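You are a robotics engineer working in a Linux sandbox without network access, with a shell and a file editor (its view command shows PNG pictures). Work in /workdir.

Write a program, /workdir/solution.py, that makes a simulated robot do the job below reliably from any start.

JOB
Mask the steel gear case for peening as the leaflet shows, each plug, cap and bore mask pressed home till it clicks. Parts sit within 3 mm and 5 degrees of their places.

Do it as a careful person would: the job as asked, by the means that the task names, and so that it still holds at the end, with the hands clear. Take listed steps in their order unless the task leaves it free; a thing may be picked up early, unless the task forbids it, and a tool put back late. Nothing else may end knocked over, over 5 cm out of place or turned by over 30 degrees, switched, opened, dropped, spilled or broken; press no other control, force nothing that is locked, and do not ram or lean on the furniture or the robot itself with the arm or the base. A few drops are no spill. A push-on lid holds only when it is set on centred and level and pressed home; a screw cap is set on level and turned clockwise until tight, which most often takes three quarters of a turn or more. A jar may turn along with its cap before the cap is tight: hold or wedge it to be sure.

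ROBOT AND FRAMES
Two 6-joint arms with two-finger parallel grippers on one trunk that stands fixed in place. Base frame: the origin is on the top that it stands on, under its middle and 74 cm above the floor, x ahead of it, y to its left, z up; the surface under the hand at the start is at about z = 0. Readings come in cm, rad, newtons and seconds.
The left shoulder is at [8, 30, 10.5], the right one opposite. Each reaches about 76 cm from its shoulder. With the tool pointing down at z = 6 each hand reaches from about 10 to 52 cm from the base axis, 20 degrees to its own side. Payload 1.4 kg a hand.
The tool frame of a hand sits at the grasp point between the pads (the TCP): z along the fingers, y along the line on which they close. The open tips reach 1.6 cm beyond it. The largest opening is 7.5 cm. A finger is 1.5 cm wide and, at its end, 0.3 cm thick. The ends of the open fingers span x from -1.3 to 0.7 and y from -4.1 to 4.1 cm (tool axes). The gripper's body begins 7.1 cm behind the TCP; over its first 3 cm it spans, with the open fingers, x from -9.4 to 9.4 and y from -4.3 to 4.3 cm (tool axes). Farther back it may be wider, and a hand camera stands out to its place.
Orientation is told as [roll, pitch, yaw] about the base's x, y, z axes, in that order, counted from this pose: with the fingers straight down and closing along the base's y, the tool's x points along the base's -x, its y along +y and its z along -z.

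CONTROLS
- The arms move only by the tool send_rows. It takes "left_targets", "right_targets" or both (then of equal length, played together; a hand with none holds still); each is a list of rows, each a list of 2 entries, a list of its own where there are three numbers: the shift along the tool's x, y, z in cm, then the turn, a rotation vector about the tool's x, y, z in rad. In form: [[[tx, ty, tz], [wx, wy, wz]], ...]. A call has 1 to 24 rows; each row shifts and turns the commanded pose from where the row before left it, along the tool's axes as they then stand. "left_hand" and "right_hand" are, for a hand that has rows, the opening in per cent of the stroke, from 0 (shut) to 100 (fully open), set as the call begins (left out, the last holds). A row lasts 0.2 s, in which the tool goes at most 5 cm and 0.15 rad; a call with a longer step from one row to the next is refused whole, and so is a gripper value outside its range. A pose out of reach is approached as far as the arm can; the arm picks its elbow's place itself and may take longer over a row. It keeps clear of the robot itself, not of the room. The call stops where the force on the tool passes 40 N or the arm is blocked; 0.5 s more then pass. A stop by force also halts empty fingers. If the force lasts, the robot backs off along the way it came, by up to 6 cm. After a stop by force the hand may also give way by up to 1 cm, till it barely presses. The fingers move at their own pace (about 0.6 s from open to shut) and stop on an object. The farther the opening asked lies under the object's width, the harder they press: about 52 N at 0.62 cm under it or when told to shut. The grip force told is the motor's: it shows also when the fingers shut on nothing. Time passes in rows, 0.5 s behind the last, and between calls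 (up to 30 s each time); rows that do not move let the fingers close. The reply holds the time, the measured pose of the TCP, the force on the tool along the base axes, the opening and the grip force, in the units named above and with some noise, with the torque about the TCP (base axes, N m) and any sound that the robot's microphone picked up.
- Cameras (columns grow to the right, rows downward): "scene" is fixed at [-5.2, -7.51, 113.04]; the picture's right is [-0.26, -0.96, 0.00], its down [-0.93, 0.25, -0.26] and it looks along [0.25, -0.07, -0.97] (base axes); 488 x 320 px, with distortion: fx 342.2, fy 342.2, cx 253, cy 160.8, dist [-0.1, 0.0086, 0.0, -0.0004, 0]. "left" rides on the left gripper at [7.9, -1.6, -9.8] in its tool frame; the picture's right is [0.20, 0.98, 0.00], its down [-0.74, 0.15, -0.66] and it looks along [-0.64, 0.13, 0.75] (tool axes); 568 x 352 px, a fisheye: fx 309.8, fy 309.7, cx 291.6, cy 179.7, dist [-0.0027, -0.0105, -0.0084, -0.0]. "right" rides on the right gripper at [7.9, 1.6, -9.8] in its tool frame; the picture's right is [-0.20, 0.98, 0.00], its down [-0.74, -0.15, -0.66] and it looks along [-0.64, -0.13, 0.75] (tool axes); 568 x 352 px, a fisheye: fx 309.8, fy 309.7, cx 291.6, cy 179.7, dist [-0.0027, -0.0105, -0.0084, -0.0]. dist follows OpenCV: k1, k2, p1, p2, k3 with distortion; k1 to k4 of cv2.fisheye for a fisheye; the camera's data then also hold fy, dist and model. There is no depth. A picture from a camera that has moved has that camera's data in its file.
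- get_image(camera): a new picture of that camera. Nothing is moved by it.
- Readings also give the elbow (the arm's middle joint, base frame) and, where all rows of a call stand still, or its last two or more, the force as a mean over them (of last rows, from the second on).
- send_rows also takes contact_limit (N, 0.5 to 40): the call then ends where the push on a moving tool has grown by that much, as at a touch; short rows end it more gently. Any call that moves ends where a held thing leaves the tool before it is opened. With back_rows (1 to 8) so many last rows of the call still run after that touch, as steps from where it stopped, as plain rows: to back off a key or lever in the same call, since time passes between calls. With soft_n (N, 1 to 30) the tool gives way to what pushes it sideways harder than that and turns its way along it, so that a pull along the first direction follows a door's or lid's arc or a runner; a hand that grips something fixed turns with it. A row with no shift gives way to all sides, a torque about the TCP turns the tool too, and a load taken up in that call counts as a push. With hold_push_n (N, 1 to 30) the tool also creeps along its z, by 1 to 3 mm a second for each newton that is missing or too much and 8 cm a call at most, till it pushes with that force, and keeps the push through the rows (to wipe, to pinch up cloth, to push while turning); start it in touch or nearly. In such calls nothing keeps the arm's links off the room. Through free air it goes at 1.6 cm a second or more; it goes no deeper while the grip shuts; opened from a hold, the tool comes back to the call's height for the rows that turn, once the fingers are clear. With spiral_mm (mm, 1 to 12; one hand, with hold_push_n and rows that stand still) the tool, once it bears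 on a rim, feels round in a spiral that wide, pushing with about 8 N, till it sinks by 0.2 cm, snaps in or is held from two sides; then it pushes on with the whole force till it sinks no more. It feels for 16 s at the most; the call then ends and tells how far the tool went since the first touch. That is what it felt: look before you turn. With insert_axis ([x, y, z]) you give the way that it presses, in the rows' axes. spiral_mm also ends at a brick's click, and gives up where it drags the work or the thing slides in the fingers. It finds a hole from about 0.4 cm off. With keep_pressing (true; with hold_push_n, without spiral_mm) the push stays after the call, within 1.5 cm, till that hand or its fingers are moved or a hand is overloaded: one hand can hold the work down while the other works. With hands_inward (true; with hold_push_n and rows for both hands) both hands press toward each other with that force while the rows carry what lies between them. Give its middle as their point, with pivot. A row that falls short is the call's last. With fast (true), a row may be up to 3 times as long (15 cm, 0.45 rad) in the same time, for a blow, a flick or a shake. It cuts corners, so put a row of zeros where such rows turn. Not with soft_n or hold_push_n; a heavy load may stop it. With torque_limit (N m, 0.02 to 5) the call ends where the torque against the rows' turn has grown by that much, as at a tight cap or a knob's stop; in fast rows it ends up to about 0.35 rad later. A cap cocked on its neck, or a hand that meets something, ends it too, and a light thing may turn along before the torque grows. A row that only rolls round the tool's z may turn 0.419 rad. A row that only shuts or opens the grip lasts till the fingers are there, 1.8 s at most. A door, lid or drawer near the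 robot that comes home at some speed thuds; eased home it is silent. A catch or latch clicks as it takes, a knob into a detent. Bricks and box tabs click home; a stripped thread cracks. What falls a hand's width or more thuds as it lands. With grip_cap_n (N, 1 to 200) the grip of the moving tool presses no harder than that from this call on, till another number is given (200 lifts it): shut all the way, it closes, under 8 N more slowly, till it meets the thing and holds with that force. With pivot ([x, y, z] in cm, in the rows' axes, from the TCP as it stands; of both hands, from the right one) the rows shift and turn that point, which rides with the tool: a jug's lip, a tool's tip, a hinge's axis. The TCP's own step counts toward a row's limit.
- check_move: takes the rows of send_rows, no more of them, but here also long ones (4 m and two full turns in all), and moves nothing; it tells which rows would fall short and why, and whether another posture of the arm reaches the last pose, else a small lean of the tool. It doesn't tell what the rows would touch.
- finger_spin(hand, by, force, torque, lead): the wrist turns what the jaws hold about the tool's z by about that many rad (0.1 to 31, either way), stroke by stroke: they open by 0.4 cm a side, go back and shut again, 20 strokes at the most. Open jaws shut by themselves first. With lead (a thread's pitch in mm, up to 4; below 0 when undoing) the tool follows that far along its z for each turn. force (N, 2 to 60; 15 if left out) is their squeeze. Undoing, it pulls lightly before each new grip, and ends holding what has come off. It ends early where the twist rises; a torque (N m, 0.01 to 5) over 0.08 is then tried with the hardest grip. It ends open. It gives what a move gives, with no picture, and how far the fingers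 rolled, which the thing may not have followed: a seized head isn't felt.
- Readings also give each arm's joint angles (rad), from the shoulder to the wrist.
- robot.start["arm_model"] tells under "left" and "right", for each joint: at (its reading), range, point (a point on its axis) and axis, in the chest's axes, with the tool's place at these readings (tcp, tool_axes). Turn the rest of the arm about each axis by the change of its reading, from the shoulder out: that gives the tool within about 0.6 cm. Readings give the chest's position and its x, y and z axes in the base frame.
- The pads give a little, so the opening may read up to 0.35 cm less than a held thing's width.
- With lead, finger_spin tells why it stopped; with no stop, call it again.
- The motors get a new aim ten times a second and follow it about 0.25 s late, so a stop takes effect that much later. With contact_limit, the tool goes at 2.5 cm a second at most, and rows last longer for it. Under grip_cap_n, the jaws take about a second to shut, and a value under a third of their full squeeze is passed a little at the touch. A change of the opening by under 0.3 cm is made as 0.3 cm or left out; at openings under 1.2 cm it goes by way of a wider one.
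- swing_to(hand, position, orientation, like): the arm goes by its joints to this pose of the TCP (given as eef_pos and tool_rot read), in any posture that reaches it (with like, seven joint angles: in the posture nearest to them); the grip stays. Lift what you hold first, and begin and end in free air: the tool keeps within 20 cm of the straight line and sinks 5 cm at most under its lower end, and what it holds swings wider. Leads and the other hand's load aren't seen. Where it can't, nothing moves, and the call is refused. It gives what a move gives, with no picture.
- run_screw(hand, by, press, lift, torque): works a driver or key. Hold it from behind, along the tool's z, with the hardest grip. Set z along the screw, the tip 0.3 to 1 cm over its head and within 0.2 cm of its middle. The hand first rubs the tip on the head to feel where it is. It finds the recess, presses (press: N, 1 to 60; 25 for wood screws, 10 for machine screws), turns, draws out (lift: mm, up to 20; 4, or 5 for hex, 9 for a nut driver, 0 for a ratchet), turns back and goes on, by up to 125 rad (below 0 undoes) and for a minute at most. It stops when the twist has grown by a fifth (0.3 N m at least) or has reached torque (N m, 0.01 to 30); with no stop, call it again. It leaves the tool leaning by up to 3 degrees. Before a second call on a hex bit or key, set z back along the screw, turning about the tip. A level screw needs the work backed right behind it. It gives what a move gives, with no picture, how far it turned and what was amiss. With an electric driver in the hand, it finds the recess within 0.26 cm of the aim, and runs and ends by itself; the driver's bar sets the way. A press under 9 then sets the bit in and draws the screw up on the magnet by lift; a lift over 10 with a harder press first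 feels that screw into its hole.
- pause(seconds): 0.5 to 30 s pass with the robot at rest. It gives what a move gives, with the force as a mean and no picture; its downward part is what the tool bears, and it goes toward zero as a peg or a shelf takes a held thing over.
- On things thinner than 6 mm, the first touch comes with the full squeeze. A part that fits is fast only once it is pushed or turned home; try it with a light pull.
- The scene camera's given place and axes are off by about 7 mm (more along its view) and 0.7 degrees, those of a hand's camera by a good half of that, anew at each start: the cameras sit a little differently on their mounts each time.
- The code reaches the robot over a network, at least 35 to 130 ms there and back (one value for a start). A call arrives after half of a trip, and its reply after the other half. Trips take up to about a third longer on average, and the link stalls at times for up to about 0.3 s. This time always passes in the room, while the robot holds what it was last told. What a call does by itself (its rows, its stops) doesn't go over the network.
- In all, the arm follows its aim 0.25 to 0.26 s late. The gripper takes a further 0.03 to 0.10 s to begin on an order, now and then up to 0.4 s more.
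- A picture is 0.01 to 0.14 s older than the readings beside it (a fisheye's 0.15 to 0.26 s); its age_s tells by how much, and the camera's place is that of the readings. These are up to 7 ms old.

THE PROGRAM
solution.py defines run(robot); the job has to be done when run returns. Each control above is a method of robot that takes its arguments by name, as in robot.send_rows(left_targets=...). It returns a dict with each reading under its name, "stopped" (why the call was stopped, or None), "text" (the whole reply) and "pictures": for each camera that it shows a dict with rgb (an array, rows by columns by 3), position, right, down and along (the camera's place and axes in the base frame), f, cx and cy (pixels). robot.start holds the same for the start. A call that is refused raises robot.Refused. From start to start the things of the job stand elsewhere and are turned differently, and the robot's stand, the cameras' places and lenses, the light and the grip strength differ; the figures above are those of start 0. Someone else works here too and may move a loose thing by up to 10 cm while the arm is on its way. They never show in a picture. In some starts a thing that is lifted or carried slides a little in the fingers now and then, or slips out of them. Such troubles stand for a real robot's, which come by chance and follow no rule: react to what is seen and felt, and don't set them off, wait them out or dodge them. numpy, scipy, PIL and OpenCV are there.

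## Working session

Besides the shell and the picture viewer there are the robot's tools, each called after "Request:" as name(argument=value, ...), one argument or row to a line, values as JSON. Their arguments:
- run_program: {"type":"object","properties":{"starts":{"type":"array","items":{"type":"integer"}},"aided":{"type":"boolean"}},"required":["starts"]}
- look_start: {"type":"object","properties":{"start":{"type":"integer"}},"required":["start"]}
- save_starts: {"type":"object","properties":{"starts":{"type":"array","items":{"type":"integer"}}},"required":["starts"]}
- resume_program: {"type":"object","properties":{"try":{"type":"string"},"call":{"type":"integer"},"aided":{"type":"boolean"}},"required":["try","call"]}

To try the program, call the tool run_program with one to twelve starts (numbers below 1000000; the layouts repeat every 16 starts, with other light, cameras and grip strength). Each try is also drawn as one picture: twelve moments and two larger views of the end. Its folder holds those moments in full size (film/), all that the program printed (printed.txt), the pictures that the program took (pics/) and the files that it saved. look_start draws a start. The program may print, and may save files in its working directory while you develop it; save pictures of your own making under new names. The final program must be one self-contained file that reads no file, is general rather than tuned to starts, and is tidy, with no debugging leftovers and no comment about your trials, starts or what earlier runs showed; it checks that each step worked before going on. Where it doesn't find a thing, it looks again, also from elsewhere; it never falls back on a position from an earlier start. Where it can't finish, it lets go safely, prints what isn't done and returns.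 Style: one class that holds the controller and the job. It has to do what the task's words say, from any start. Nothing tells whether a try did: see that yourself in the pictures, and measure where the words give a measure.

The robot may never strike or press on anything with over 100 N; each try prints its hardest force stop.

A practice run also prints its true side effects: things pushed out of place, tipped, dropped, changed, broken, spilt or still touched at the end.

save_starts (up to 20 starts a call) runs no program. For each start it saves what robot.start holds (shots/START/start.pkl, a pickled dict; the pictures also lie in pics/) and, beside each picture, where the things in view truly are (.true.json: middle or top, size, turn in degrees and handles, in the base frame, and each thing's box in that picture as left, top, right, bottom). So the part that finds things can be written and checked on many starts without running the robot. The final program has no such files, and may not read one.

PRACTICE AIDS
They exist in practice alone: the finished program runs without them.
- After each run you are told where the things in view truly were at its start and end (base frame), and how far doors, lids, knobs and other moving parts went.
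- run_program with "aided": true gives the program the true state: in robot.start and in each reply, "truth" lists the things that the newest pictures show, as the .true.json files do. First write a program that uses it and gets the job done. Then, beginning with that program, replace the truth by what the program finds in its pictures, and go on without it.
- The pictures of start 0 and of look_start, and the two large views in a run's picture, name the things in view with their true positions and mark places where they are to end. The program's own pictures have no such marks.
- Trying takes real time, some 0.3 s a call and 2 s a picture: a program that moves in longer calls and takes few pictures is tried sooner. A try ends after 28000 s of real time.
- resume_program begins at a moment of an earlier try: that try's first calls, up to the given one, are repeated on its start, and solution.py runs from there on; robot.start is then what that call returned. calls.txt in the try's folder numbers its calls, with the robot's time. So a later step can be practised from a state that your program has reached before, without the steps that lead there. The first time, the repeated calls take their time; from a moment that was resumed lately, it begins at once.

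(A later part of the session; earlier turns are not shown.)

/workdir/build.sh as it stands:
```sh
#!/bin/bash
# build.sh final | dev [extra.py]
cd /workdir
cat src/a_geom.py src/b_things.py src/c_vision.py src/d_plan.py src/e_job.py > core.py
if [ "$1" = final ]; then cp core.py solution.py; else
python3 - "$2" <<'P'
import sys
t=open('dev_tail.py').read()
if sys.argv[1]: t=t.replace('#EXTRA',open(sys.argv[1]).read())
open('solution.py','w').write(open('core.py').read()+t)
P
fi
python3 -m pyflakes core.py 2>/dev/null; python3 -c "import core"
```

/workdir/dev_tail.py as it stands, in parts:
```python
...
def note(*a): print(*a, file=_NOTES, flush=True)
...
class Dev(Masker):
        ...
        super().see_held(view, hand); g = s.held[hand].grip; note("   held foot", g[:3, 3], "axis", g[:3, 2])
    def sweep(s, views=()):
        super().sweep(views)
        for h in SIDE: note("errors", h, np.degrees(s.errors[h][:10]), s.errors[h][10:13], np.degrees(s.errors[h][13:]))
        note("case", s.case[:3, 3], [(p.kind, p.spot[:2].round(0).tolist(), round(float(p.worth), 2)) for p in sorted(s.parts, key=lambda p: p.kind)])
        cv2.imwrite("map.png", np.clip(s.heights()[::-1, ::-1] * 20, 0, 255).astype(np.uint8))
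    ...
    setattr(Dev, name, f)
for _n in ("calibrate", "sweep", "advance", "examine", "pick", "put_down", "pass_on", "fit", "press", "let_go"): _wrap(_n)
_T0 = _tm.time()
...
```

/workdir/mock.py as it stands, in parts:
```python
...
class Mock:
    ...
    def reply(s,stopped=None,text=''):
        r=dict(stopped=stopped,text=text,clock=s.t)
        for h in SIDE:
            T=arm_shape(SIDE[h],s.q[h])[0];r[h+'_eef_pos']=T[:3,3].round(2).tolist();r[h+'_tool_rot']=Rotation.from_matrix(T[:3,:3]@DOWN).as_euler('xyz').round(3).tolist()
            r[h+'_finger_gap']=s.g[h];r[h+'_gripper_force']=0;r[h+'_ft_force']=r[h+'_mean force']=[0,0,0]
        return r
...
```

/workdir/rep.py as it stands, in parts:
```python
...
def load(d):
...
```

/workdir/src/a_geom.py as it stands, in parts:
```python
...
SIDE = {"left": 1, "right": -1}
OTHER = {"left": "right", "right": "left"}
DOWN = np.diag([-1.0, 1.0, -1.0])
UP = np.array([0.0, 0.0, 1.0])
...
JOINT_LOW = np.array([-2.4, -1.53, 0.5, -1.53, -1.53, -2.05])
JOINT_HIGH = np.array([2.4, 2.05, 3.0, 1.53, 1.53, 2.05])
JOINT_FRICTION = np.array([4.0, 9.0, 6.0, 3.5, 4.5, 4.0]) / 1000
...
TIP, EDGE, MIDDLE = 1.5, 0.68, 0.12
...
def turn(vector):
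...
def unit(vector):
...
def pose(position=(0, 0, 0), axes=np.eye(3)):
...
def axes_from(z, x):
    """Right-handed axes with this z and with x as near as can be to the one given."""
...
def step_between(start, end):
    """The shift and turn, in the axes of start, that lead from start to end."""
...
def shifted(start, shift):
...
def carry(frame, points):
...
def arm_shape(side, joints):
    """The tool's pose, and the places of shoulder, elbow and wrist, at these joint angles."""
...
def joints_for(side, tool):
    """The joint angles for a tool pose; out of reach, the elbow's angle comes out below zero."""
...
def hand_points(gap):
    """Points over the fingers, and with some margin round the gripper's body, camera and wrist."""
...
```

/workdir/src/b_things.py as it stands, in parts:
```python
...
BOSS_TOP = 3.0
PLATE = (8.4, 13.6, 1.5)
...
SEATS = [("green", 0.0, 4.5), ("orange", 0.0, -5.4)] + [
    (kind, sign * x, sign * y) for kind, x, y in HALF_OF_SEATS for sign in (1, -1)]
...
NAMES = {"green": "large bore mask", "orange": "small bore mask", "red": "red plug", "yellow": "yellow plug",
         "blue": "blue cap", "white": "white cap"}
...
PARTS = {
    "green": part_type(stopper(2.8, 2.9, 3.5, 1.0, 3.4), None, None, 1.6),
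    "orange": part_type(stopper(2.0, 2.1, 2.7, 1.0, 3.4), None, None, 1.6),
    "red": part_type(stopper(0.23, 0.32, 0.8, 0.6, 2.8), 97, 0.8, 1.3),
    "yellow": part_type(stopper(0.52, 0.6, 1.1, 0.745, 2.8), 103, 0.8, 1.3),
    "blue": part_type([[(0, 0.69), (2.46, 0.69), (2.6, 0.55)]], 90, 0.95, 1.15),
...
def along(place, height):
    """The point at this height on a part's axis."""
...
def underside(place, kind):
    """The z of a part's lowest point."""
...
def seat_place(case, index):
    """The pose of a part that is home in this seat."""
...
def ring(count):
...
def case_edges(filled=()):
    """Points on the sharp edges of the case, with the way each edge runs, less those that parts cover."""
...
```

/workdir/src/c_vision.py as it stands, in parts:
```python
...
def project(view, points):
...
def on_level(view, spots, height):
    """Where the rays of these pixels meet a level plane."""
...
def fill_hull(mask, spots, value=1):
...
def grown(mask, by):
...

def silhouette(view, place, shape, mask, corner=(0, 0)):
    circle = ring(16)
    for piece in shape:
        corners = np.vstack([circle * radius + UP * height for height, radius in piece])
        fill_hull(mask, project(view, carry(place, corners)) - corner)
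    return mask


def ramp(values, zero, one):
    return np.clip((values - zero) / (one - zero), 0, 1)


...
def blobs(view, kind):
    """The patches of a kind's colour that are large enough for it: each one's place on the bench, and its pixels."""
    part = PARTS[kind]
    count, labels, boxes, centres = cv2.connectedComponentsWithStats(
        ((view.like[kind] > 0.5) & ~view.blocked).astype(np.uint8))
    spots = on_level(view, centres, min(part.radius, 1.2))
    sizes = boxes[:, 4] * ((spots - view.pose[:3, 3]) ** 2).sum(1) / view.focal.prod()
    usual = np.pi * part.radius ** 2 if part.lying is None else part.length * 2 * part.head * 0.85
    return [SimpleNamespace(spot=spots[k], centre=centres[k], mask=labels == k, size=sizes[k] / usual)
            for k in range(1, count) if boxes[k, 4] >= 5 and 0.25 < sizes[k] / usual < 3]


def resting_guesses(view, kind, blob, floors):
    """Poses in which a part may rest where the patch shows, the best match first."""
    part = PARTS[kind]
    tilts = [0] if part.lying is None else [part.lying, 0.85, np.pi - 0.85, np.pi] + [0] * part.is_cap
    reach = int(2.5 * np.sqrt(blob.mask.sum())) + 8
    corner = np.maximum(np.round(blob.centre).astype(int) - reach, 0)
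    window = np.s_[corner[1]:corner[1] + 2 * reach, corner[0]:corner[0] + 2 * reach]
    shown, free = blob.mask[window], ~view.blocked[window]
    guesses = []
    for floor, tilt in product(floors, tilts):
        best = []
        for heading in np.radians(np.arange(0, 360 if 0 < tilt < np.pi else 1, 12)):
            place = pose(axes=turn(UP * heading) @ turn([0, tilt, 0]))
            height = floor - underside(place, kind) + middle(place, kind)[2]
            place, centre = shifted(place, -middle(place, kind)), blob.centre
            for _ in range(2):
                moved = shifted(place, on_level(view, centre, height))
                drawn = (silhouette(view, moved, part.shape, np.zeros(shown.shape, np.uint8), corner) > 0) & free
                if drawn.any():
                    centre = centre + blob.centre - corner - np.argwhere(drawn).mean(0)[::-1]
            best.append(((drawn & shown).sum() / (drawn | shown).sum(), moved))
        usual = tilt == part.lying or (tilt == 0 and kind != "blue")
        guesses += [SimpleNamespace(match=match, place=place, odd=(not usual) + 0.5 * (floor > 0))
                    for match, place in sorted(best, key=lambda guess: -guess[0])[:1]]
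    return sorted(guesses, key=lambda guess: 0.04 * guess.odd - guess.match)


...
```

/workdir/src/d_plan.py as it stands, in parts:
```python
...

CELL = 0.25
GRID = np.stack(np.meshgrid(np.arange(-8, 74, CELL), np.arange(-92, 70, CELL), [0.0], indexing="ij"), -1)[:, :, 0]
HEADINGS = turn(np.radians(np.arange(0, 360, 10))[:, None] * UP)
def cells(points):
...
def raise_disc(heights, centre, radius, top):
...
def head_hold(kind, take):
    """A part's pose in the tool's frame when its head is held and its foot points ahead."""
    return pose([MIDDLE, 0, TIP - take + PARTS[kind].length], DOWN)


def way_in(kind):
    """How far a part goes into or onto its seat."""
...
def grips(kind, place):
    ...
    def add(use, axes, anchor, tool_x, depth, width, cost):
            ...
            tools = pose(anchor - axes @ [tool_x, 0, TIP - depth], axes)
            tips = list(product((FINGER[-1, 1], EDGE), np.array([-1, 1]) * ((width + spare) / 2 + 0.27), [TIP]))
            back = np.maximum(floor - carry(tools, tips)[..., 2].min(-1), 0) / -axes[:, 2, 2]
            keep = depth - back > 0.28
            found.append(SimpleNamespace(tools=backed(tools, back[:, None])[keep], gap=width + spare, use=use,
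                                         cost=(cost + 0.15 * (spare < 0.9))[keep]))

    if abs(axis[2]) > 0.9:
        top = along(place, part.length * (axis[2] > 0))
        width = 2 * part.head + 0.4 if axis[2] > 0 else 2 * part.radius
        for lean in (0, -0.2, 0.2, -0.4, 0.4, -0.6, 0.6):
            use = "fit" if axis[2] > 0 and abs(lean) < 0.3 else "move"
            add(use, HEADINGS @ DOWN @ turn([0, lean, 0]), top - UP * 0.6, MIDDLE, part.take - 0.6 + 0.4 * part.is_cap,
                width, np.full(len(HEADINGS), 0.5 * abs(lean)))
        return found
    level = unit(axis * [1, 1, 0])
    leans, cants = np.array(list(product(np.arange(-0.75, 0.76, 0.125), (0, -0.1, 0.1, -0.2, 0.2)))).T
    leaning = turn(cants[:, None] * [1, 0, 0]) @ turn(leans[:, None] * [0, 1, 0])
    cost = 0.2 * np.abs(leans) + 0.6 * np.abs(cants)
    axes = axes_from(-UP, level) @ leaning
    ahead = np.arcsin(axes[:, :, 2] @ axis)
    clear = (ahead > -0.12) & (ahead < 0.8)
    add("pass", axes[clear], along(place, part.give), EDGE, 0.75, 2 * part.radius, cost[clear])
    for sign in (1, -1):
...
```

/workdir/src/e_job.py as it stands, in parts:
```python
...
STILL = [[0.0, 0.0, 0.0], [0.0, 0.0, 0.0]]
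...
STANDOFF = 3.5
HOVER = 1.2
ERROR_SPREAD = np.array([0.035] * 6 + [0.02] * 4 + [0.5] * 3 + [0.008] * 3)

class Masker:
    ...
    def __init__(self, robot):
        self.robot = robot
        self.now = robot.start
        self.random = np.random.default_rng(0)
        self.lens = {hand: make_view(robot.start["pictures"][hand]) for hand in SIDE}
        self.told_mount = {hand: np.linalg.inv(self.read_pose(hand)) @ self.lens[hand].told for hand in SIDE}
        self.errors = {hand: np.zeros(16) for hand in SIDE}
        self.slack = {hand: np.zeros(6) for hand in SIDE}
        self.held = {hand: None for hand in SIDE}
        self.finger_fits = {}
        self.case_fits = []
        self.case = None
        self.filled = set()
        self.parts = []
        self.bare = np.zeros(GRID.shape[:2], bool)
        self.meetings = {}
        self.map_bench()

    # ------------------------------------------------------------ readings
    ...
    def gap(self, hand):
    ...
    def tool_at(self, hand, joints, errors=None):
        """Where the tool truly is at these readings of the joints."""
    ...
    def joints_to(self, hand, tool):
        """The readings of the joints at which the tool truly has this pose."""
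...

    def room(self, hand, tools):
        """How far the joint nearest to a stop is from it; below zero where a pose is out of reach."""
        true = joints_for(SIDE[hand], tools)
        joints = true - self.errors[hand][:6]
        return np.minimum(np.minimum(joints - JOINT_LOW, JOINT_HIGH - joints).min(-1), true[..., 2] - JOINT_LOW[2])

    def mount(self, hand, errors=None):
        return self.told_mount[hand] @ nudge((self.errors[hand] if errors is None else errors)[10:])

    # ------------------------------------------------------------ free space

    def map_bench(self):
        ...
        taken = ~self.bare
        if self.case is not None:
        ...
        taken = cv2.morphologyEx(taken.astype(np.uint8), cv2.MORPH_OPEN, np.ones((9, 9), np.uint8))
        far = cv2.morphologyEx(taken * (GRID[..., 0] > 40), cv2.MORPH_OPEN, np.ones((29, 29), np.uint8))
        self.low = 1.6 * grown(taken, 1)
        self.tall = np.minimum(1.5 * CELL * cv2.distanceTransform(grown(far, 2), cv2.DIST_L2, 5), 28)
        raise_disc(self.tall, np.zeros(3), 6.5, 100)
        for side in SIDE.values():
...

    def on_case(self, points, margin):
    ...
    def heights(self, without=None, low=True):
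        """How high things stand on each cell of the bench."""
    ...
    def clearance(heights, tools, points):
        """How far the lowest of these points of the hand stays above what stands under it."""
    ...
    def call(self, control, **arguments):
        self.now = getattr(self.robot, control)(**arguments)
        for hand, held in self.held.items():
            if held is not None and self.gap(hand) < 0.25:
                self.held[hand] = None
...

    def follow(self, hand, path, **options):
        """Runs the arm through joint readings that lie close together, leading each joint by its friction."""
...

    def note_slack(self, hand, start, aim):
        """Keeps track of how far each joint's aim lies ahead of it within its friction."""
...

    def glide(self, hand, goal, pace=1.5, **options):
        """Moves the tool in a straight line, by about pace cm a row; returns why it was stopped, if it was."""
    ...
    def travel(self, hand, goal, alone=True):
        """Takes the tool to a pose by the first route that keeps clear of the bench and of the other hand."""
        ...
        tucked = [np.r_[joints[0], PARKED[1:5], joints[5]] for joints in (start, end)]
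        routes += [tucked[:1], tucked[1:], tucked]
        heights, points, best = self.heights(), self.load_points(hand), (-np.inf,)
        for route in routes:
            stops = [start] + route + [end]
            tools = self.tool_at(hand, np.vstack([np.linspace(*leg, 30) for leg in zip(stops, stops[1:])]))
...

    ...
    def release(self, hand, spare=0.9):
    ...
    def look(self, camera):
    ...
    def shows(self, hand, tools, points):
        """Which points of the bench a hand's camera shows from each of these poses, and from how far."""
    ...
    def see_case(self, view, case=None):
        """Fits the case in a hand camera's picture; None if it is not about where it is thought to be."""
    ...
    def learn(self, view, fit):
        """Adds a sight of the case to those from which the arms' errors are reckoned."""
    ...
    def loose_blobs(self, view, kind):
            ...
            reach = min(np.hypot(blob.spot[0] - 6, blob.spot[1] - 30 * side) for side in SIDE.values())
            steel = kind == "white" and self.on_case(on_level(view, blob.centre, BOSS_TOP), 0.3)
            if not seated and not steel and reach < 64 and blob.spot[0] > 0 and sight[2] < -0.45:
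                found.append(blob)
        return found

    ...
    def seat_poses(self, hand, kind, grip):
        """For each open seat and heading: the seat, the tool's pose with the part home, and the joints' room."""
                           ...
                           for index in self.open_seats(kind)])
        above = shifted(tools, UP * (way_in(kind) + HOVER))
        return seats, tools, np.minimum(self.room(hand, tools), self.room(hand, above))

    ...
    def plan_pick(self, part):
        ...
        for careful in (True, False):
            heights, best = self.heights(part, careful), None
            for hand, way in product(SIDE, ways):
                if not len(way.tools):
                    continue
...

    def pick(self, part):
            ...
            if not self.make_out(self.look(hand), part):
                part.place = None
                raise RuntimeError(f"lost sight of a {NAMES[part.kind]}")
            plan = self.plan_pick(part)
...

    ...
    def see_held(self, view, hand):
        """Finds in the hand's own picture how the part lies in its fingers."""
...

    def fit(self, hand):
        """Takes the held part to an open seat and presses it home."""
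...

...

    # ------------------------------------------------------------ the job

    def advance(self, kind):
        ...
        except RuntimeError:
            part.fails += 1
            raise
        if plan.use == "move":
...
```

View /workdir/tmp/a.png

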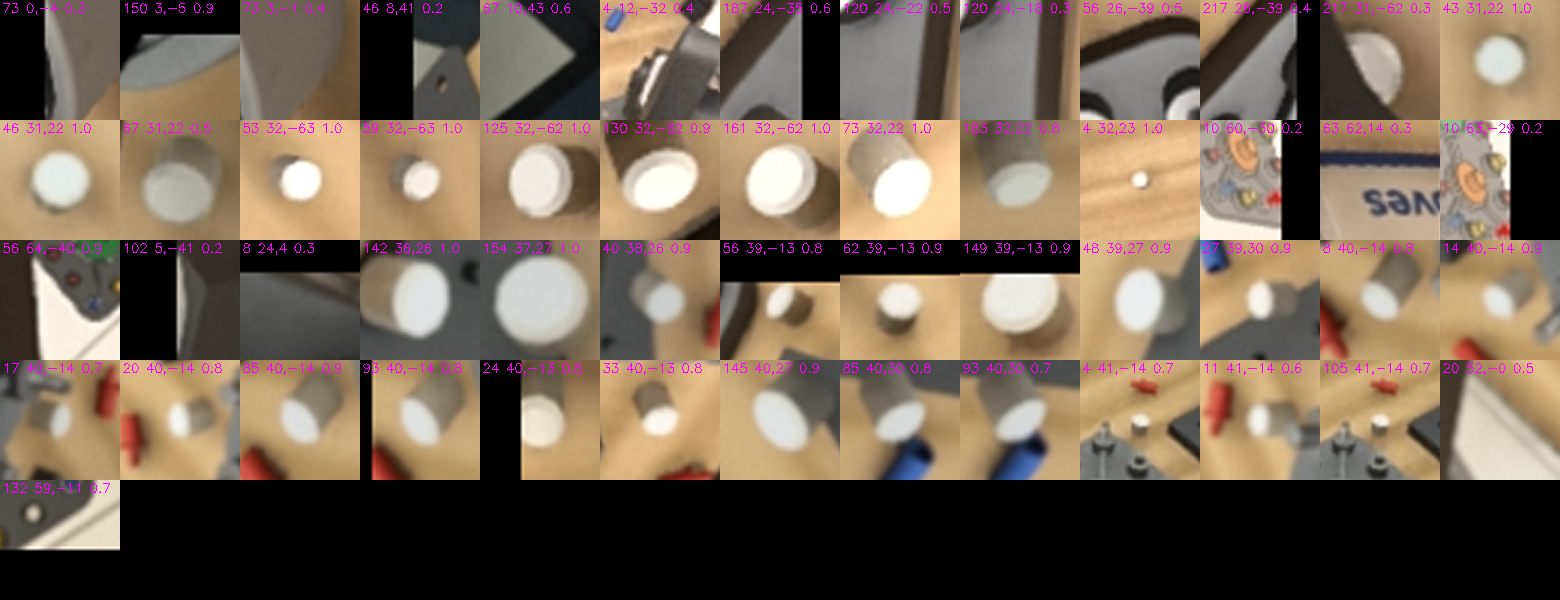

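```bash
cd /workdir; python3 - <<'E'
import json,glob,collections
C=collections.Counter();ex={}
for f in glob.glob(f'shots/*/pics/*.true.json'):
    d=json.load(open(f))
    C.update(['KEY '+k for k in d])
    for t in d['things']: C[t['name']]+=1;ex[t['name']]=t
print(C)
for k,v in ex.items():
    if 'mask' not in k: print(v)
E
```

```text
Counter({'red masking plug': 261, 'yellow masking plug': 189, 'blue masking cap': 186, 'KEY time_s': 48, 'KEY things': 48, 'large bore mask': 48, 'small bore mask': 48, 'white masking cap': 27, 'steel gear case': 6, 'leaflet': 3})
{'name': 'leaflet', 'centre': [56.1, -33.9, 13.3], 'size': [42.0, 19.3, 26.5], 'yaw': -81.0, 'tilt': 0, 'foot_top_z': [0.0, 26.5], 'box': [-46, 103, -3, 203]}
{'name': 'steel gear case', 'centre': [32.5, -21.0, 2.5], 'size': [27.2, 16.8, 5.0], 'yaw': -90.0, 'tilt': 0, 'foot_top_z': [0.0, 5.0], 'box': [-37, 52, -23, 85]}
```

```bash
cd /workdir; cp -r src src_v1; cat > ed.py <<'E'
def sub(f,old,new,n=1):
    p='/workdir/src/'+[x for x in ('a_geom.py','b_things.py','c_vision.py','d_plan.py','e_job.py') if x[0]==f][0];s=open(p).read()
    assert s.count(old)>=1,(f,old)
    assert n==0 or s.count(old)==n,(f,s.count(old),old)
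    open(p,'w').write(s.replace(old,new))
def between(f,a,b,new):
    p='/workdir/src/'+[x for x in ('a_geom.py','b_things.py','c_vision.py','d_plan.py','e_job.py') if x[0]==f][0];s=open(p).read()
    i=s.index(a);j=s.index(b,i+1) if b else len(s);open(p,'w').write(s[:i]+new+s[j:])
E
python3 - <<'E'
from ed import *
# ---- vision: white caps show by their lit top only
between('c','def silhouette','def ramp','''def silhouette(view, place, shape, mask, corner=(0, 0), upper=np.inf):
    """Draws a part into a mask, or only so many cm of it from its top down."""
    for piece in shape:
        corners = carry(place, np.vstack([ring(16) * radius + UP * height for height, radius in piece]))
        fill_hull(mask, project(view, corners[corners[:, 2] > corners[:, 2].max() - upper]) - corner)
    return mask


''')
sub('c','''    spots = on_level(view, centres, min(part.radius, 1.2))
''','''    spots = on_level(view, centres, 1.6 if kind == "white" else min(part.radius, 1.2))
''')
sub('c','''    guesses = []
    for floor, tilt''','''    lit, guesses = 0.6 if kind == "white" else np.inf, []
    for floor, tilt''')
sub('c','''            for _ in range(2):
                moved = shifted(place, on_level(view, centre, height))
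                drawn = (silhouette(view, moved, part.shape, np.zeros(shown.shape, np.uint8), corner) > 0) & free
''','''            for _ in range(3):
                moved = shifted(place, on_level(view, centre, height))
                drawn = (silhouette(view, moved, part.shape, np.zeros(shown.shape, np.uint8), corner, lit) > 0) & free
''')
# ---- holds
sub('d','''CELL = 0.25
''','''# A part's head is held at this angle to the fingers: the push then runs through the wrist, and the foot shows.
SLANT = 0.22
CELL = 0.25
''')
sub('d','''    return pose([MIDDLE, 0, TIP - take + PARTS[kind].length], DOWN)''','''    return pose([MIDDLE, 0, TIP], turn([0, SLANT, 0])) @ pose(UP * (PARTS[kind].length - take), DOWN)''')
between('d','        top = along(place, part.length * (axis[2] > 0))','        return found','''        top = along(place, part.length * (axis[2] > 0))
        width = 2 * part.head + 0.4 if axis[2] > 0 else 2 * part.radius
        down = -UP if abs(axis[2]) > 0.985 else -axis * np.sign(axis[2])
        for slant in SLANT + np.array([0, -0.15, 0.15, -0.3, 0.35, -0.55, -0.8]):
            use = "fit" if axis[2] > 0 and abs(slant - SLANT) < 0.32 else "move"
            add(use, axes_from(down, HEADINGS[:, 0]) @ turn([0, -slant, 0]), top + 0.6 * down, 0.0,
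                part.take - 0.6 + 0.4 * part.is_cap, width, np.full(len(HEADINGS), abs(slant - SLANT)))
''')
# ---- controller
sub('e','''HOVER = 1.2
''','''HOVER = 0.55
# Where to aim beside a seat's middle, try after try: along and across the way that the camera looks.
SEARCH = [(0, 0), (0, 0), (0.12, 0), (-0.12, 0), (0, 0.1), (0, -0.1), (0.23, 0), (-0.23, 0)]
# A dying wobble frees a joint of its friction, and leaves it at its aim.
WOBBLE = 3 * np.sin(np.arange(1, 17) * np.pi / 2) * np.linspace(15 / 16, 0, 16)
SHOULDER = np.eye(6)[1]
''')
sub('e','''        self.meetings = {}
''','''        self.meetings = {}
        self.clicks = 0
''')
between('e','    def room(self','    def mount(self','''    def room(self, hand, tools):
        """How far the arm is from a joint's stop or the post between the arms; below zero where it is out of reach."""
        true = joints_for(SIDE[hand], tools)
        joints = true - self.errors[hand][:6]
        _, shoulder, _, wrist = arm_shape(SIDE[hand], true)
        post = np.min([np.linalg.norm((shoulder + share * (wrist - shoulder))[..., :2], axis=-1)
                       for share in (0.6, 0.8, 1.0)], 0)
        return np.min([(joints - JOINT_LOW).min(-1), (JOINT_HIGH - joints).min(-1), true[..., 2] - JOINT_LOW[2],
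                       (post - 9) / 15], 0)

''')
between('e','        far = cv2.morphologyEx(taken *','        raise_disc(self.tall, np.zeros(3)','''        far = cv2.morphologyEx(taken * (GRID[..., 0] > 42), cv2.MORPH_CLOSE, np.ones((25, 25), np.uint8))
        far = cv2.morphologyEx(far, cv2.MORPH_OPEN, np.ones((33, 33), np.uint8))
        self.low = 1.6 * grown(taken, 1)
        self.tall = np.minimum(1.5 * CELL * np.cumsum(grown(far, 4), axis=0), 28)
''')
sub('e','''        self.now = getattr(self.robot, control)(**arguments)
''','''        self.now = getattr(self.robot, control)(**arguments)
        self.clicks += any(sound in str(self.now.get("heard")) for sound in ("snap", "click"))
''')
between('e','    def follow(self','    def note_slack','''    def jog(self, hand, changes, **options):
        """Changes the aims of an arm's joints, row by row; returns why it was stopped, if it was."""
        aims = arm_shape(SIDE[hand], self.joints(hand) + self.slack[hand] + np.vstack([np.zeros(6), changes]))[0]
        rows = [[step[:3].tolist(), step[3:].tolist()] for step in step_between(aims[:-1], aims[1:])]
        for first in range(0, len(rows), 24):
            stopped = self.call("send_rows", **{hand + "_targets": rows[first:first + 24]}, **options)["stopped"]
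            if stopped:
                self.slack[hand] = np.zeros(6)
                return stopped
        return None

    def follow(self, hand, path, **options):
        """Runs the arm through joint readings that lie close together, leading each joint by its friction."""
        start = self.joints(hand)
        aims = path + JOINT_FRICTION * np.clip((path[-1] - np.vstack([start, path])[-2]) / 0.0015, -1, 1)
        stopped = self.jog(hand, aims - start - self.slack[hand], **options)
        if not stopped:
            self.note_slack(hand, start, aims[-1])
        return stopped

''')
sub('e','''        routes += [tucked[:1], tucked[1:], tucked]
''','''        routes += [tucked[:1], tucked[1:], tucked]
        detours = self.random.normal((start + end) / 2 - 0.3 * SHOULDER, [0.3, 0.3, 0.3, 0.3, 0.3, 0.8], (40, 6))
        routes += [[joints] for joints in np.clip(detours, JOINT_LOW + 0.1, JOINT_HIGH - 0.1)]
''')
sub('e','''            steel = kind == "white" and self.on_case(on_level(view, blob.centre, BOSS_TOP), 0.3)
''','''            steel = kind == "white" and self.on_case(on_level(view, blob.centre, np.array([PLATE[2], 4])), 0.5).any()
''')
sub('e','''        above = shifted(tools, UP * (way_in(kind) + HOVER))
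        return seats''','''        above = shifted(tools, UP * (way_in(kind) + STANDOFF))
        return seats''')
sub('e','''            heights, best = self.heights(part, careful), None
''','''            heights, best = self.heights(part, careful), None
            heights -= np.clip(heights[cells(part.spot)] - underside(part.place, part.kind), 0, 0.6)
''')
between('e','    def fit(self','    # ------------------------------------------------------------ the job','''    # ------------------------------------------------------------ fitting a part

    def go_over_seat(self, hand):
        """Chooses a seat for the held part and takes it there, high enough to clear all that is on the case."""
        held = self.held[hand]
        seats, tools, room = self.seat_poses(hand, held.kind, held.grip)
        shown = self.shows(hand, shifted(tools, UP * 2), carry(self.case, case_edges()[0][::12]))[0].mean(1)
        others = self.seat_poses(OTHER[hand], held.kind, held.grip)[2].reshape(-1, len(HEADINGS)).max(1)
        score = (2 * np.minimum(room, 0.25) + np.minimum(shown, 0.5) - 0.3 * (others > 0.15).repeat(len(HEADINGS))
                 - 5 * (room < 0.03) - 5 * (self.clearance(self.heights(), tools, hand_points(3)[-50:]) < 0.5))
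        best = score.argmax()
        self.travel(hand, shifted(tools[best], UP * (6.5 - carry(tools[best], [held.grip[:3, 3]])[0, 2])))
        return seats[best]

    def see_mouth(self, hand, seat, learn=False):
        """Finds the case and the held part in one picture; returns the part's pose as it first meets its seat."""
        view = self.look(hand)
        fit = self.see_case(view)
        if not fit:
            raise RuntimeError("the case is not where it was")
        if learn:
            self.learn(view, fit)
        self.see_held(view, hand)
        mouth = shifted(seat_place(view.pose @ fit.seen, seat), UP * way_in(SEATS[seat][0]))
        return pose(mouth[:3, 3], axes_from(mouth[:3, 2], (view.tool @ self.held[hand].grip)[:3, 0]))

    def foot(self, hand):
        """Where the held part's foot is, and how it moves with each joint."""
        tools = self.tool_at(hand, self.joints(hand) + 1e-3 * np.vstack([np.zeros(6), np.eye(6)]))
        feet = (tools @ self.held[hand].grip)[:, :3, 3]
        return feet[0], (feet[1:] - feet[0]).T / 1e-3

    def off_aim(self, hand, point):
        """The turns of the wrist after which the shoulder alone lowers the foot onto a point, and their way in cm."""
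        foot, rates = self.foot(hand)
        turns = np.r_[0, 0, 0, np.linalg.solve(rates[:, [1, 3, 4]], point - foot)[1:], 0]
        return turns, np.linalg.norm(rates @ turns)

    def trim(self, hand, point):
        """Aims the foot by the wrist alone, as the other joints stick and have play."""
        wrist = np.array([0, 0, 0, 1, 1, 0])
        for _ in range(4):
            turns, way = self.off_aim(hand, point)
            if way < 0.035:
                return
            rise = np.minimum(np.arange(1, len(WOBBLE) + 1) / 3, 1)
            self.jog(hand, wrist * (np.outer(rise, turns - self.slack[hand]) + np.outer(WOBBLE, JOINT_FRICTION)))
            self.slack[hand] = self.slack[hand] * (1 - wrist)

    def lower(self, hand, by):
        """Lowers or lifts the foot by the shoulder alone, which keeps it on one arc."""
        lead = SHOULDER * (np.sign(by) * JOINT_FRICTION - self.slack[hand])
        change = lead - SHOULDER * by / self.foot(hand)[1][2, 1]
        if not self.jog(hand, np.linspace(0, change, 4 + int(5 * abs(by)))[1:]):
            self.slack[hand] = self.slack[hand] + lead

    def line_up(self, hand, seat, mouth, aside):
        """Brings the held part upright and just over its seat, till a picture shows it there; returns the mouth."""
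        for attempt in range(5):
            held, tool = self.held[hand], self.tool(hand)
            across = unit(tool[:3, 1] * [1, 1, 0])
            goal = shifted(mouth, aside[0] * np.cross(UP, across) + aside[1] * across)
            left, way = step_between(goal, tool @ held.grip), self.off_aim(hand, goal[:3, 3])[1]
            if abs(left[2] - HOVER) > 0.3 or np.linalg.norm(left[3:]) > 0.07 or way > 0.5:
                joints = self.joints_to(hand, goal @ np.linalg.inv(held.grip))
                above = self.tool_at(hand, joints + SHOULDER * HOVER / self.foot(hand)[1][2, 1])
                if np.linalg.norm(left[:2]) > 1:
                    self.glide(hand, shifted(above, UP * max(left[2] - HOVER, 0)))
                self.glide(hand, above, pace=0.5)
            elif attempt and way < 0.05:
                break
            self.trim(hand, goal[:3, 3])
            mouth = self.see_mouth(hand, seat)
        return mouth

    def dip(self, hand, mouth):
        """Lowers the part lightly; True if it went in, else it is lifted again."""
        def depth():
            return mouth[2, 3] - self.foot(hand)[0][2]

        for goal in (0.75, 0.9):
            self.lower(hand, goal - depth())
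            if depth() > 0.5:
                return True
        self.lower(hand, -1.2 - HOVER)
        return False

    def press(self, hand, axis):
        """Pushes along an axis of the tool till the part clicks; False if it does not."""
        clicks = self.clicks
        for force in (20, 30, 30):
            self.call("send_rows", **{hand + "_targets": [STILL] * 5}, hold_push_n=force, insert_axis=axis.tolist())
            self.slack[hand] = np.zeros(6)
            if self.clicks > clicks:
                return True
        return False

    def fit(self, hand):
        """Takes the held part to an open seat and presses it home."""
        held, seat = self.held[hand], self.go_over_seat(hand)
        mouth, clicks = self.see_mouth(hand, seat, learn=True), self.clicks
        for aside in SEARCH:
            mouth = self.line_up(hand, seat, mouth, aside)
            if self.dip(hand, mouth):
                break
        else:
            raise RuntimeError(f"the {NAMES[held.kind]} does not find its seat")
        if self.clicks == clicks:
            self.press(hand, -held.grip[:3, 2])
        self.release(hand)
        self.filled.add(seat)
        self.glide(hand, shifted(self.tool(hand), UP * STANDOFF))

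''')
sub('e','''            part.fails += 1
            raise''','''            part.fails, part.place = part.fails + 1, None
            raise''')
sub('e','''                part.place = None
                raise RuntimeError(f"lost sight''','''                raise RuntimeError(f"lost sight''')
E
python3 - <<'E'
s=open('/workdir/dev_tail.py').read()
s=s.replace('''    def sweep(s, views=()):''','''    def see_mouth(s, hand, seat, learn=False):
        m = super().see_mouth(hand, seat, learn); T = s.tool(hand); y = unit(T[:3, 1] * [1, 1, 0]); A = np.array([np.cross(UP, y), y, UP]); s.A = A
        note("   mouth", s.robot.n, "foot-mouth", A @ (s.foot(hand)[0] - m[:3, 3]), "way %.3f" % s.off_aim(hand, m[:3, 3])[1], "tilt", np.degrees(A @ ((T @ s.held[hand].grip)[:3, 2] - m[:3, 2]))[:2]); s.mouth = m; return m
    def trim(s, hand, point):
        n = s.robot.n; w = s.off_aim(hand, point)[1]; super().trim(hand, point); note("   trim", s.robot.n - n, "%.3f -> %.3f" % (w, s.off_aim(hand, point)[1]))
    def lower(s, hand, by):
        super().lower(hand, by); note("   lower %.2f" % by, "foot-mouth", s.A @ (s.foot(hand)[0] - s.mouth[:3, 3]), "F", s.now[hand + "_ft_force"])
    def press(s, hand, axis):
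        n = s.robot.n; r = super().press(hand, axis)
        note("   pressed", r, "calls", s.robot.n - n, s.held[hand] and s.A @ (s.foot(hand)[0] - s.mouth[:3, 3]), "F", s.now.get(hand + "_mean force"), s.now[hand + "_ft_force"], s.gap(hand)); return r
    def sweep(s, views=()):''')
s=s.replace('"fit", "press", "let_go"','"fit", "dip", "let_go"')
open('/workdir/dev_tail.py','w').write(s)
m=open('/workdir/mock.py').read()
m=m.replace("r=dict(stopped=stopped,text=text,clock=s.t)","r=dict(stopped=stopped,text=text,clock=s.t,heard='snap' if text else None)")
open('/workdir/mock.py','w').write(m)
E
cat > x3.py <<'E'
_press = Dev.press
def press(s, hand, axis):
    s.look(hand); r = _press(s, hand, axis); s.look(hand); return r
Dev.press = press
_lower = Dev.lower
def lower(s, hand, by):
    if by < 0: s.look(hand)
    _lower(s, hand, by)
Dev.lower = lower
_adv = Dev.advance
def advance(s, kind):
    if len(s.filled) >= 5 or s.now["clock"] > 480: raise KeyboardInterrupt
    _adv(s, kind)
Dev.advance = advance
E
./build.sh dev; export OMP_NUM_THREADS=1; (python3 mock.py 0 | tail -12) & (python3 mock.py 10 | tail -12); wait
```

```text
                                             ~~~~~^^^^^^^^^^^^^^^^^^^^^^^
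  File "/workdir/solution.py", line 705, in grips
    add(use, axes_from(down, HEADINGS[:, 0]) @ turn([0, -slant, 0]), top + 0.6 * down, 0.0,
             ~~~~~~~~~^^^^^^^^^^^^^^^^^^^^^^
  File "/workdir/solution.py", line 56, in axes_from
    return np.stack([np.cross(y, z), y, z], -1)
           ~~~~~~~~^^^^^^^^^^^^^^^^^^^^^^^^^^^^
    raise ValueError('all input arrays must have the same shape')
ValueError: all input arrays must have the same shape

10 seated 0 t 52 calls 70 pics 21 real 6
                                             ~~~~~^^^^^^^^^^^^^^^^^^^^^^^
  File "/workdir/solution.py", line 705, in grips
    add(use, axes_from(down, HEADINGS[:, 0]) @ turn([0, -slant, 0]), top + 0.6 * down, 0.0,
             ~~~~~~~~~^^^^^^^^^^^^^^^^^^^^^^
  File "/workdir/solution.py", line 56, in axes_from
    return np.stack([np.cross(y, z), y, z], -1)
           ~~~~~~~~^^^^^^^^^^^^^^^^^^^^^^^^^^^^
    raise ValueError('all input arrays must have the same shape')
ValueError: all input arrays must have the same shape

0 seated 0 t 54 calls 71 pics 21 real 6
```

```bash
cd /workdir; python3 - <<'E'
from ed import *
sub('a','return np.stack([np.cross(y, z), y, z], -1)','return np.stack(np.broadcast_arrays(np.cross(y, z), y, z), -1)')
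E
./build.sh dev; export OMP_NUM_THREADS=1; (python3 mock.py 0 | tail -12) & (python3 mock.py 10 | tail -12); wait; sed -n 28,110p tmp/m0/notes.txt | cut -c1-200
```

```text
COLLISION right 594 [47.9 -9.1  7.6] 5.73
COLLISION right 597 [47.9 -9.1  7.6] 5.62
COLLISION right 598 [47.9 -9.1  7.6] 5.62
COLLISION right 601 [48.6 -6.3  3.8] 2.1
COLLISION right 602 [48.8 -6.2  2.2] 0.48
COLLISION right 603 [48.7 -6.3  1.8] 0.09
COLLISION right 604 [48.7 -6.3  1.8] 0.14
The case is masked.
0 seated 18 t 1203 calls 1006 pics 144 real 27
Trying again: the right arm did not get through: None.
While letting go: no free spot for a red plug.
Trying again: no red plug where one seemed to be.
Trying again: the right arm did not get through: None.
While letting go: no free spot for a red plug.
Trying again: no free way for the left hand.
Trying again: no free way for the right hand.
The case is masked.
10 seated 18 t 1136 calls 963 pics 149 real 29
   track 85 green share 0.96 hits 100 moved [-0.01  0.03  0.04] turn 0 mid [ 32.47 -21.1    8.25] tilt 0
   held foot [0.61 0.01 3.2 ] axis [-0.22 -0.   -0.98]
   mouth 85 foot-mouth [ 0.04 -0.01  3.55] way 0.550 tilt [-0.13 -0.03]
   trim 4 0.107 -> 0.038
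   case 92 right share 0.96 hits 405 off [ 0.01  0.   -0.01  0.02  0.   -0.01]
   track 92 green share 0.95 hits 99 moved [ 0.   -0.01 -0.01] turn 0 mid [ 32.57 -21.08   5.09] tilt 0
   held foot [0.6 0.  3.2] axis [-0.21 -0.   -0.98]
   mouth 92 foot-mouth [0.02 0.1  0.4 ] way 0.026 tilt [-0.04 -0.26]
[92 t=85 real=6] dip right
   lower 1.15 foot-mouth [ 0.03 -0.25 -0.74] F [0, 0, 0]
   reply 94 send_rows None ['sound: a click']
   pressed True calls 1 [-0.   -0.01 -0.98] F [0, 0, 0] [0, 0, 0] 1.9904592780970916
[96 t=94 real=6] advance orange
[96 t=94 real=6] examine ('orange', array([ 19.36, -69.69,   1.2 ]))
   track 101 orange share 1.00 hits 110 moved [-0.01  0.   -0.03] turn 0 mid [ 19.37 -69.79   1.67] tilt 0
[101 t=99 real=6] pick ('orange', array([ 19.37, -69.79,   1.67]))
   plan right fit 3.3 z [ 0.21  0.07 -0.98] score 1.25
   track 106 orange share 1.00 hits 113 moved [ 0.01 -0.01 -0.  ] turn 0 mid [ 19.37 -69.8    1.66] tilt 0
   plan right fit 3.3 z [ 0.21  0.07 -0.98] score 1.40
   settle 1 [-0.    0.01 -0.01]
   shut right 1.9994550935286282 0
[111 t=108 real=7] fit right
   case 114 right share 0.93 hits 507 off [ 0.01 -0.01 -0.   -0.04  0.02 -0.05]
   track 114 orange share 1.00 hits 87 moved [-0.    0.    0.02] turn 0 mid [ 32.48 -31.02   8.22] tilt 0
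   held foot [0.64 0.01 3.22] axis [-0.23 -0.   -0.97]
   mouth 114 foot-mouth [0.01 0.01 3.52] way 0.592 tilt [-0.28 -0.15]
   trim 2 0.163 -> 0.006
   case 119 right share 0.95 hits 508 off [ 0.01 -0.   -0.01 -0.03 -0.02 -0.03]
   track 119 orange share 1.00 hits 92 moved [-0.02 -0.    0.01] turn 1 mid [ 32.63 -31.05   5.45] tilt 2
   held foot [0.62 0.01 3.21] axis [-0.21 -0.   -0.98]
   mouth 119 foot-mouth [-0.2  -0.08  0.76] way 0.005 tilt [2.04 0.23]
[119 t=120 real=7] dip right
   lower 1.51 foot-mouth [ 0.24  0.09 -0.73] F [0, 0, 0]
   reply 121 send_rows None ['sound: a click']
   pressed True calls 1 [-0.01 -0.   -1.  ] F [0, 0, 0] [0, 0, 0] 1.9994550935286282
[123 t=129 real=7] advance red
[123 t=129 real=7] examine ('red', array([ 29.38, -68.43,   0.8 ]))
   track 127 red share 1.00 hits 61 moved [-0.02  0.01 -0.02] turn 1 mid [ 29.06 -68.5    0.74] tilt 96
   track 127 red share 0.85 hits 51 moved [-0.04  0.02 -0.01] turn 14 mid [ 28.99 -68.53   1.09] tilt 63
   track 127 red share 0.67 hits 36 moved [ 0.01  0.   -0.04] turn 10 mid [ 29.11 -68.55   1.27] tilt 121
   track 127 red share 0.32 hits 12 moved [0.12 0.22 0.04] turn 1 mid [ 29.27 -68.37   1.44] tilt 179
[127 t=133 real=7] pick ('red', array([ 29.06, -68.5 ,   0.74]))
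   plan right move 2.5 z [ 0.37  0.01 -0.93] score 0.24
   track 131 red share 1.00 hits 73 moved [-0.01  0.   -0.05] turn 1 mid [ 29.05 -68.49   0.69] tilt 97
   plan right move 2.5 z [ 0.37  0.01 -0.93] score 0.32
   settle 0 [ 0.08 -0.02 -0.03]
   shut right 0.6415323935775761 0
[135 t=140 real=7] put_down right
[142 t=148 real=7] advance red
[142 t=148 real=7] pick ('red', array([18.  , 22.  ,  0.77]))
   plan left pass 2.5 z [ 0.  0. -1.] score 1.25
   track 148 red share 1.00 hits 73 moved [-0.15  0.14 -0.08] turn 1 mid [17.85 22.14  0.69] tilt 97
   plan left pass 2.5 z [ 0.  0. -1.] score 1.39
   settle 0 [ 0.01  0.04 -0.01]
   shut left 0.640140010427797 0
[152 t=158 real=7] pass_on left
   track 155 red share 1.00 hits 78 moved [0.06 0.07 0.2 ] turn 1 mid [29.33 -1.2   7.66] tilt 45
   held foot [-0.02 -0.02  0.52] axis [ 0.99 -0.    0.11]
   track 161 red share 1.00 hits 52 moved [-0.22 -0.08  0.02] turn 1 mid [29.11 -1.28  7.67] tilt 45
   settle 1 [-0.01  0.   -0.01]
   shut right 1.2044471105683106 0
[166 t=171 real=8] fit right
   case 170 right share 0.92 hits 429 off [ 0.   -0.01 -0.   -0.04  0.03 -0.02]
   track 170 red share 1.00 hits 39 moved [ 0.03 -0.04 -0.06] turn 1 mid [ 38.91 -19.06   7.85] tilt 1
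   held foot [0.4  0.02 3.05] axis [-0.21 -0.01 -0.98]
   mouth 170 foot-mouth [-0.06  0.01  3.45] way 0.409 tilt [ 0.71 -0.51]
   trim 3 0.079 -> 0.007
   case 176 right share 0.91 hits 395 off [ 0.01  0.   -0.    0.04 -0.01  0.03]
   track 176 red share 1.00 hits 32 moved [ 0.03 -0.05 -0.06] turn 2 mid [ 38.97 -19.05   4.74] tilt 1
   held foot [0.4  0.01 3.11] axis [-0.23 -0.   -0.97]
   mouth 176 foot-mouth [-0.05  0.07  0.34] way 0.032 tilt [-0.85 -0.41]
[176 t=188 real=8] dip right
   lower 1.09 foot-mouth [ 0.01 -0.18 -0.75] F [0, 0, 0]
   reply 178 send_rows None ['sound: a click']
   pressed True calls 1 [ 0.03  0.01 -0.98] F [0, 0, 0] [0, 0, 0] 1.2044471105683106
[180 t=197 real=8] advance red
[180 t=197 real=8] examine ('red', array([ 16.31, -19.97,   0.8 ]))
   track 184 red share 1.00 hits 63 moved [ 0.01  0.   -0.02] turn 2 mid [ 16.39 -19.91   0.75] tilt 97
   track 184 red share 0.79 hits 48 moved [ 0.04  0.03 -0.14] turn 7 mid [ 16.27 -19.98   1.17] tilt 125
   track 184 red share 0.52 hits 24 moved [-0.06 -0.07 -0.07] turn 4 mid [ 16.24 -20.03   1.03] tilt 53
   track 184 red share 0.23 hits 9 moved [0.08 0.08 0.02] turn 2 mid [ 16.14 -20.04   1.42] tilt 178
[184 t=200 real=8] pick ('red', array([ 16.39, -19.91,   0.75]))
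   plan left pass 2.5 z [-0.1  -0.08 -0.99] score 1.17
```

```bash
cd /workdir; ./build.sh dev x3.py
```

```text
(no output)
```

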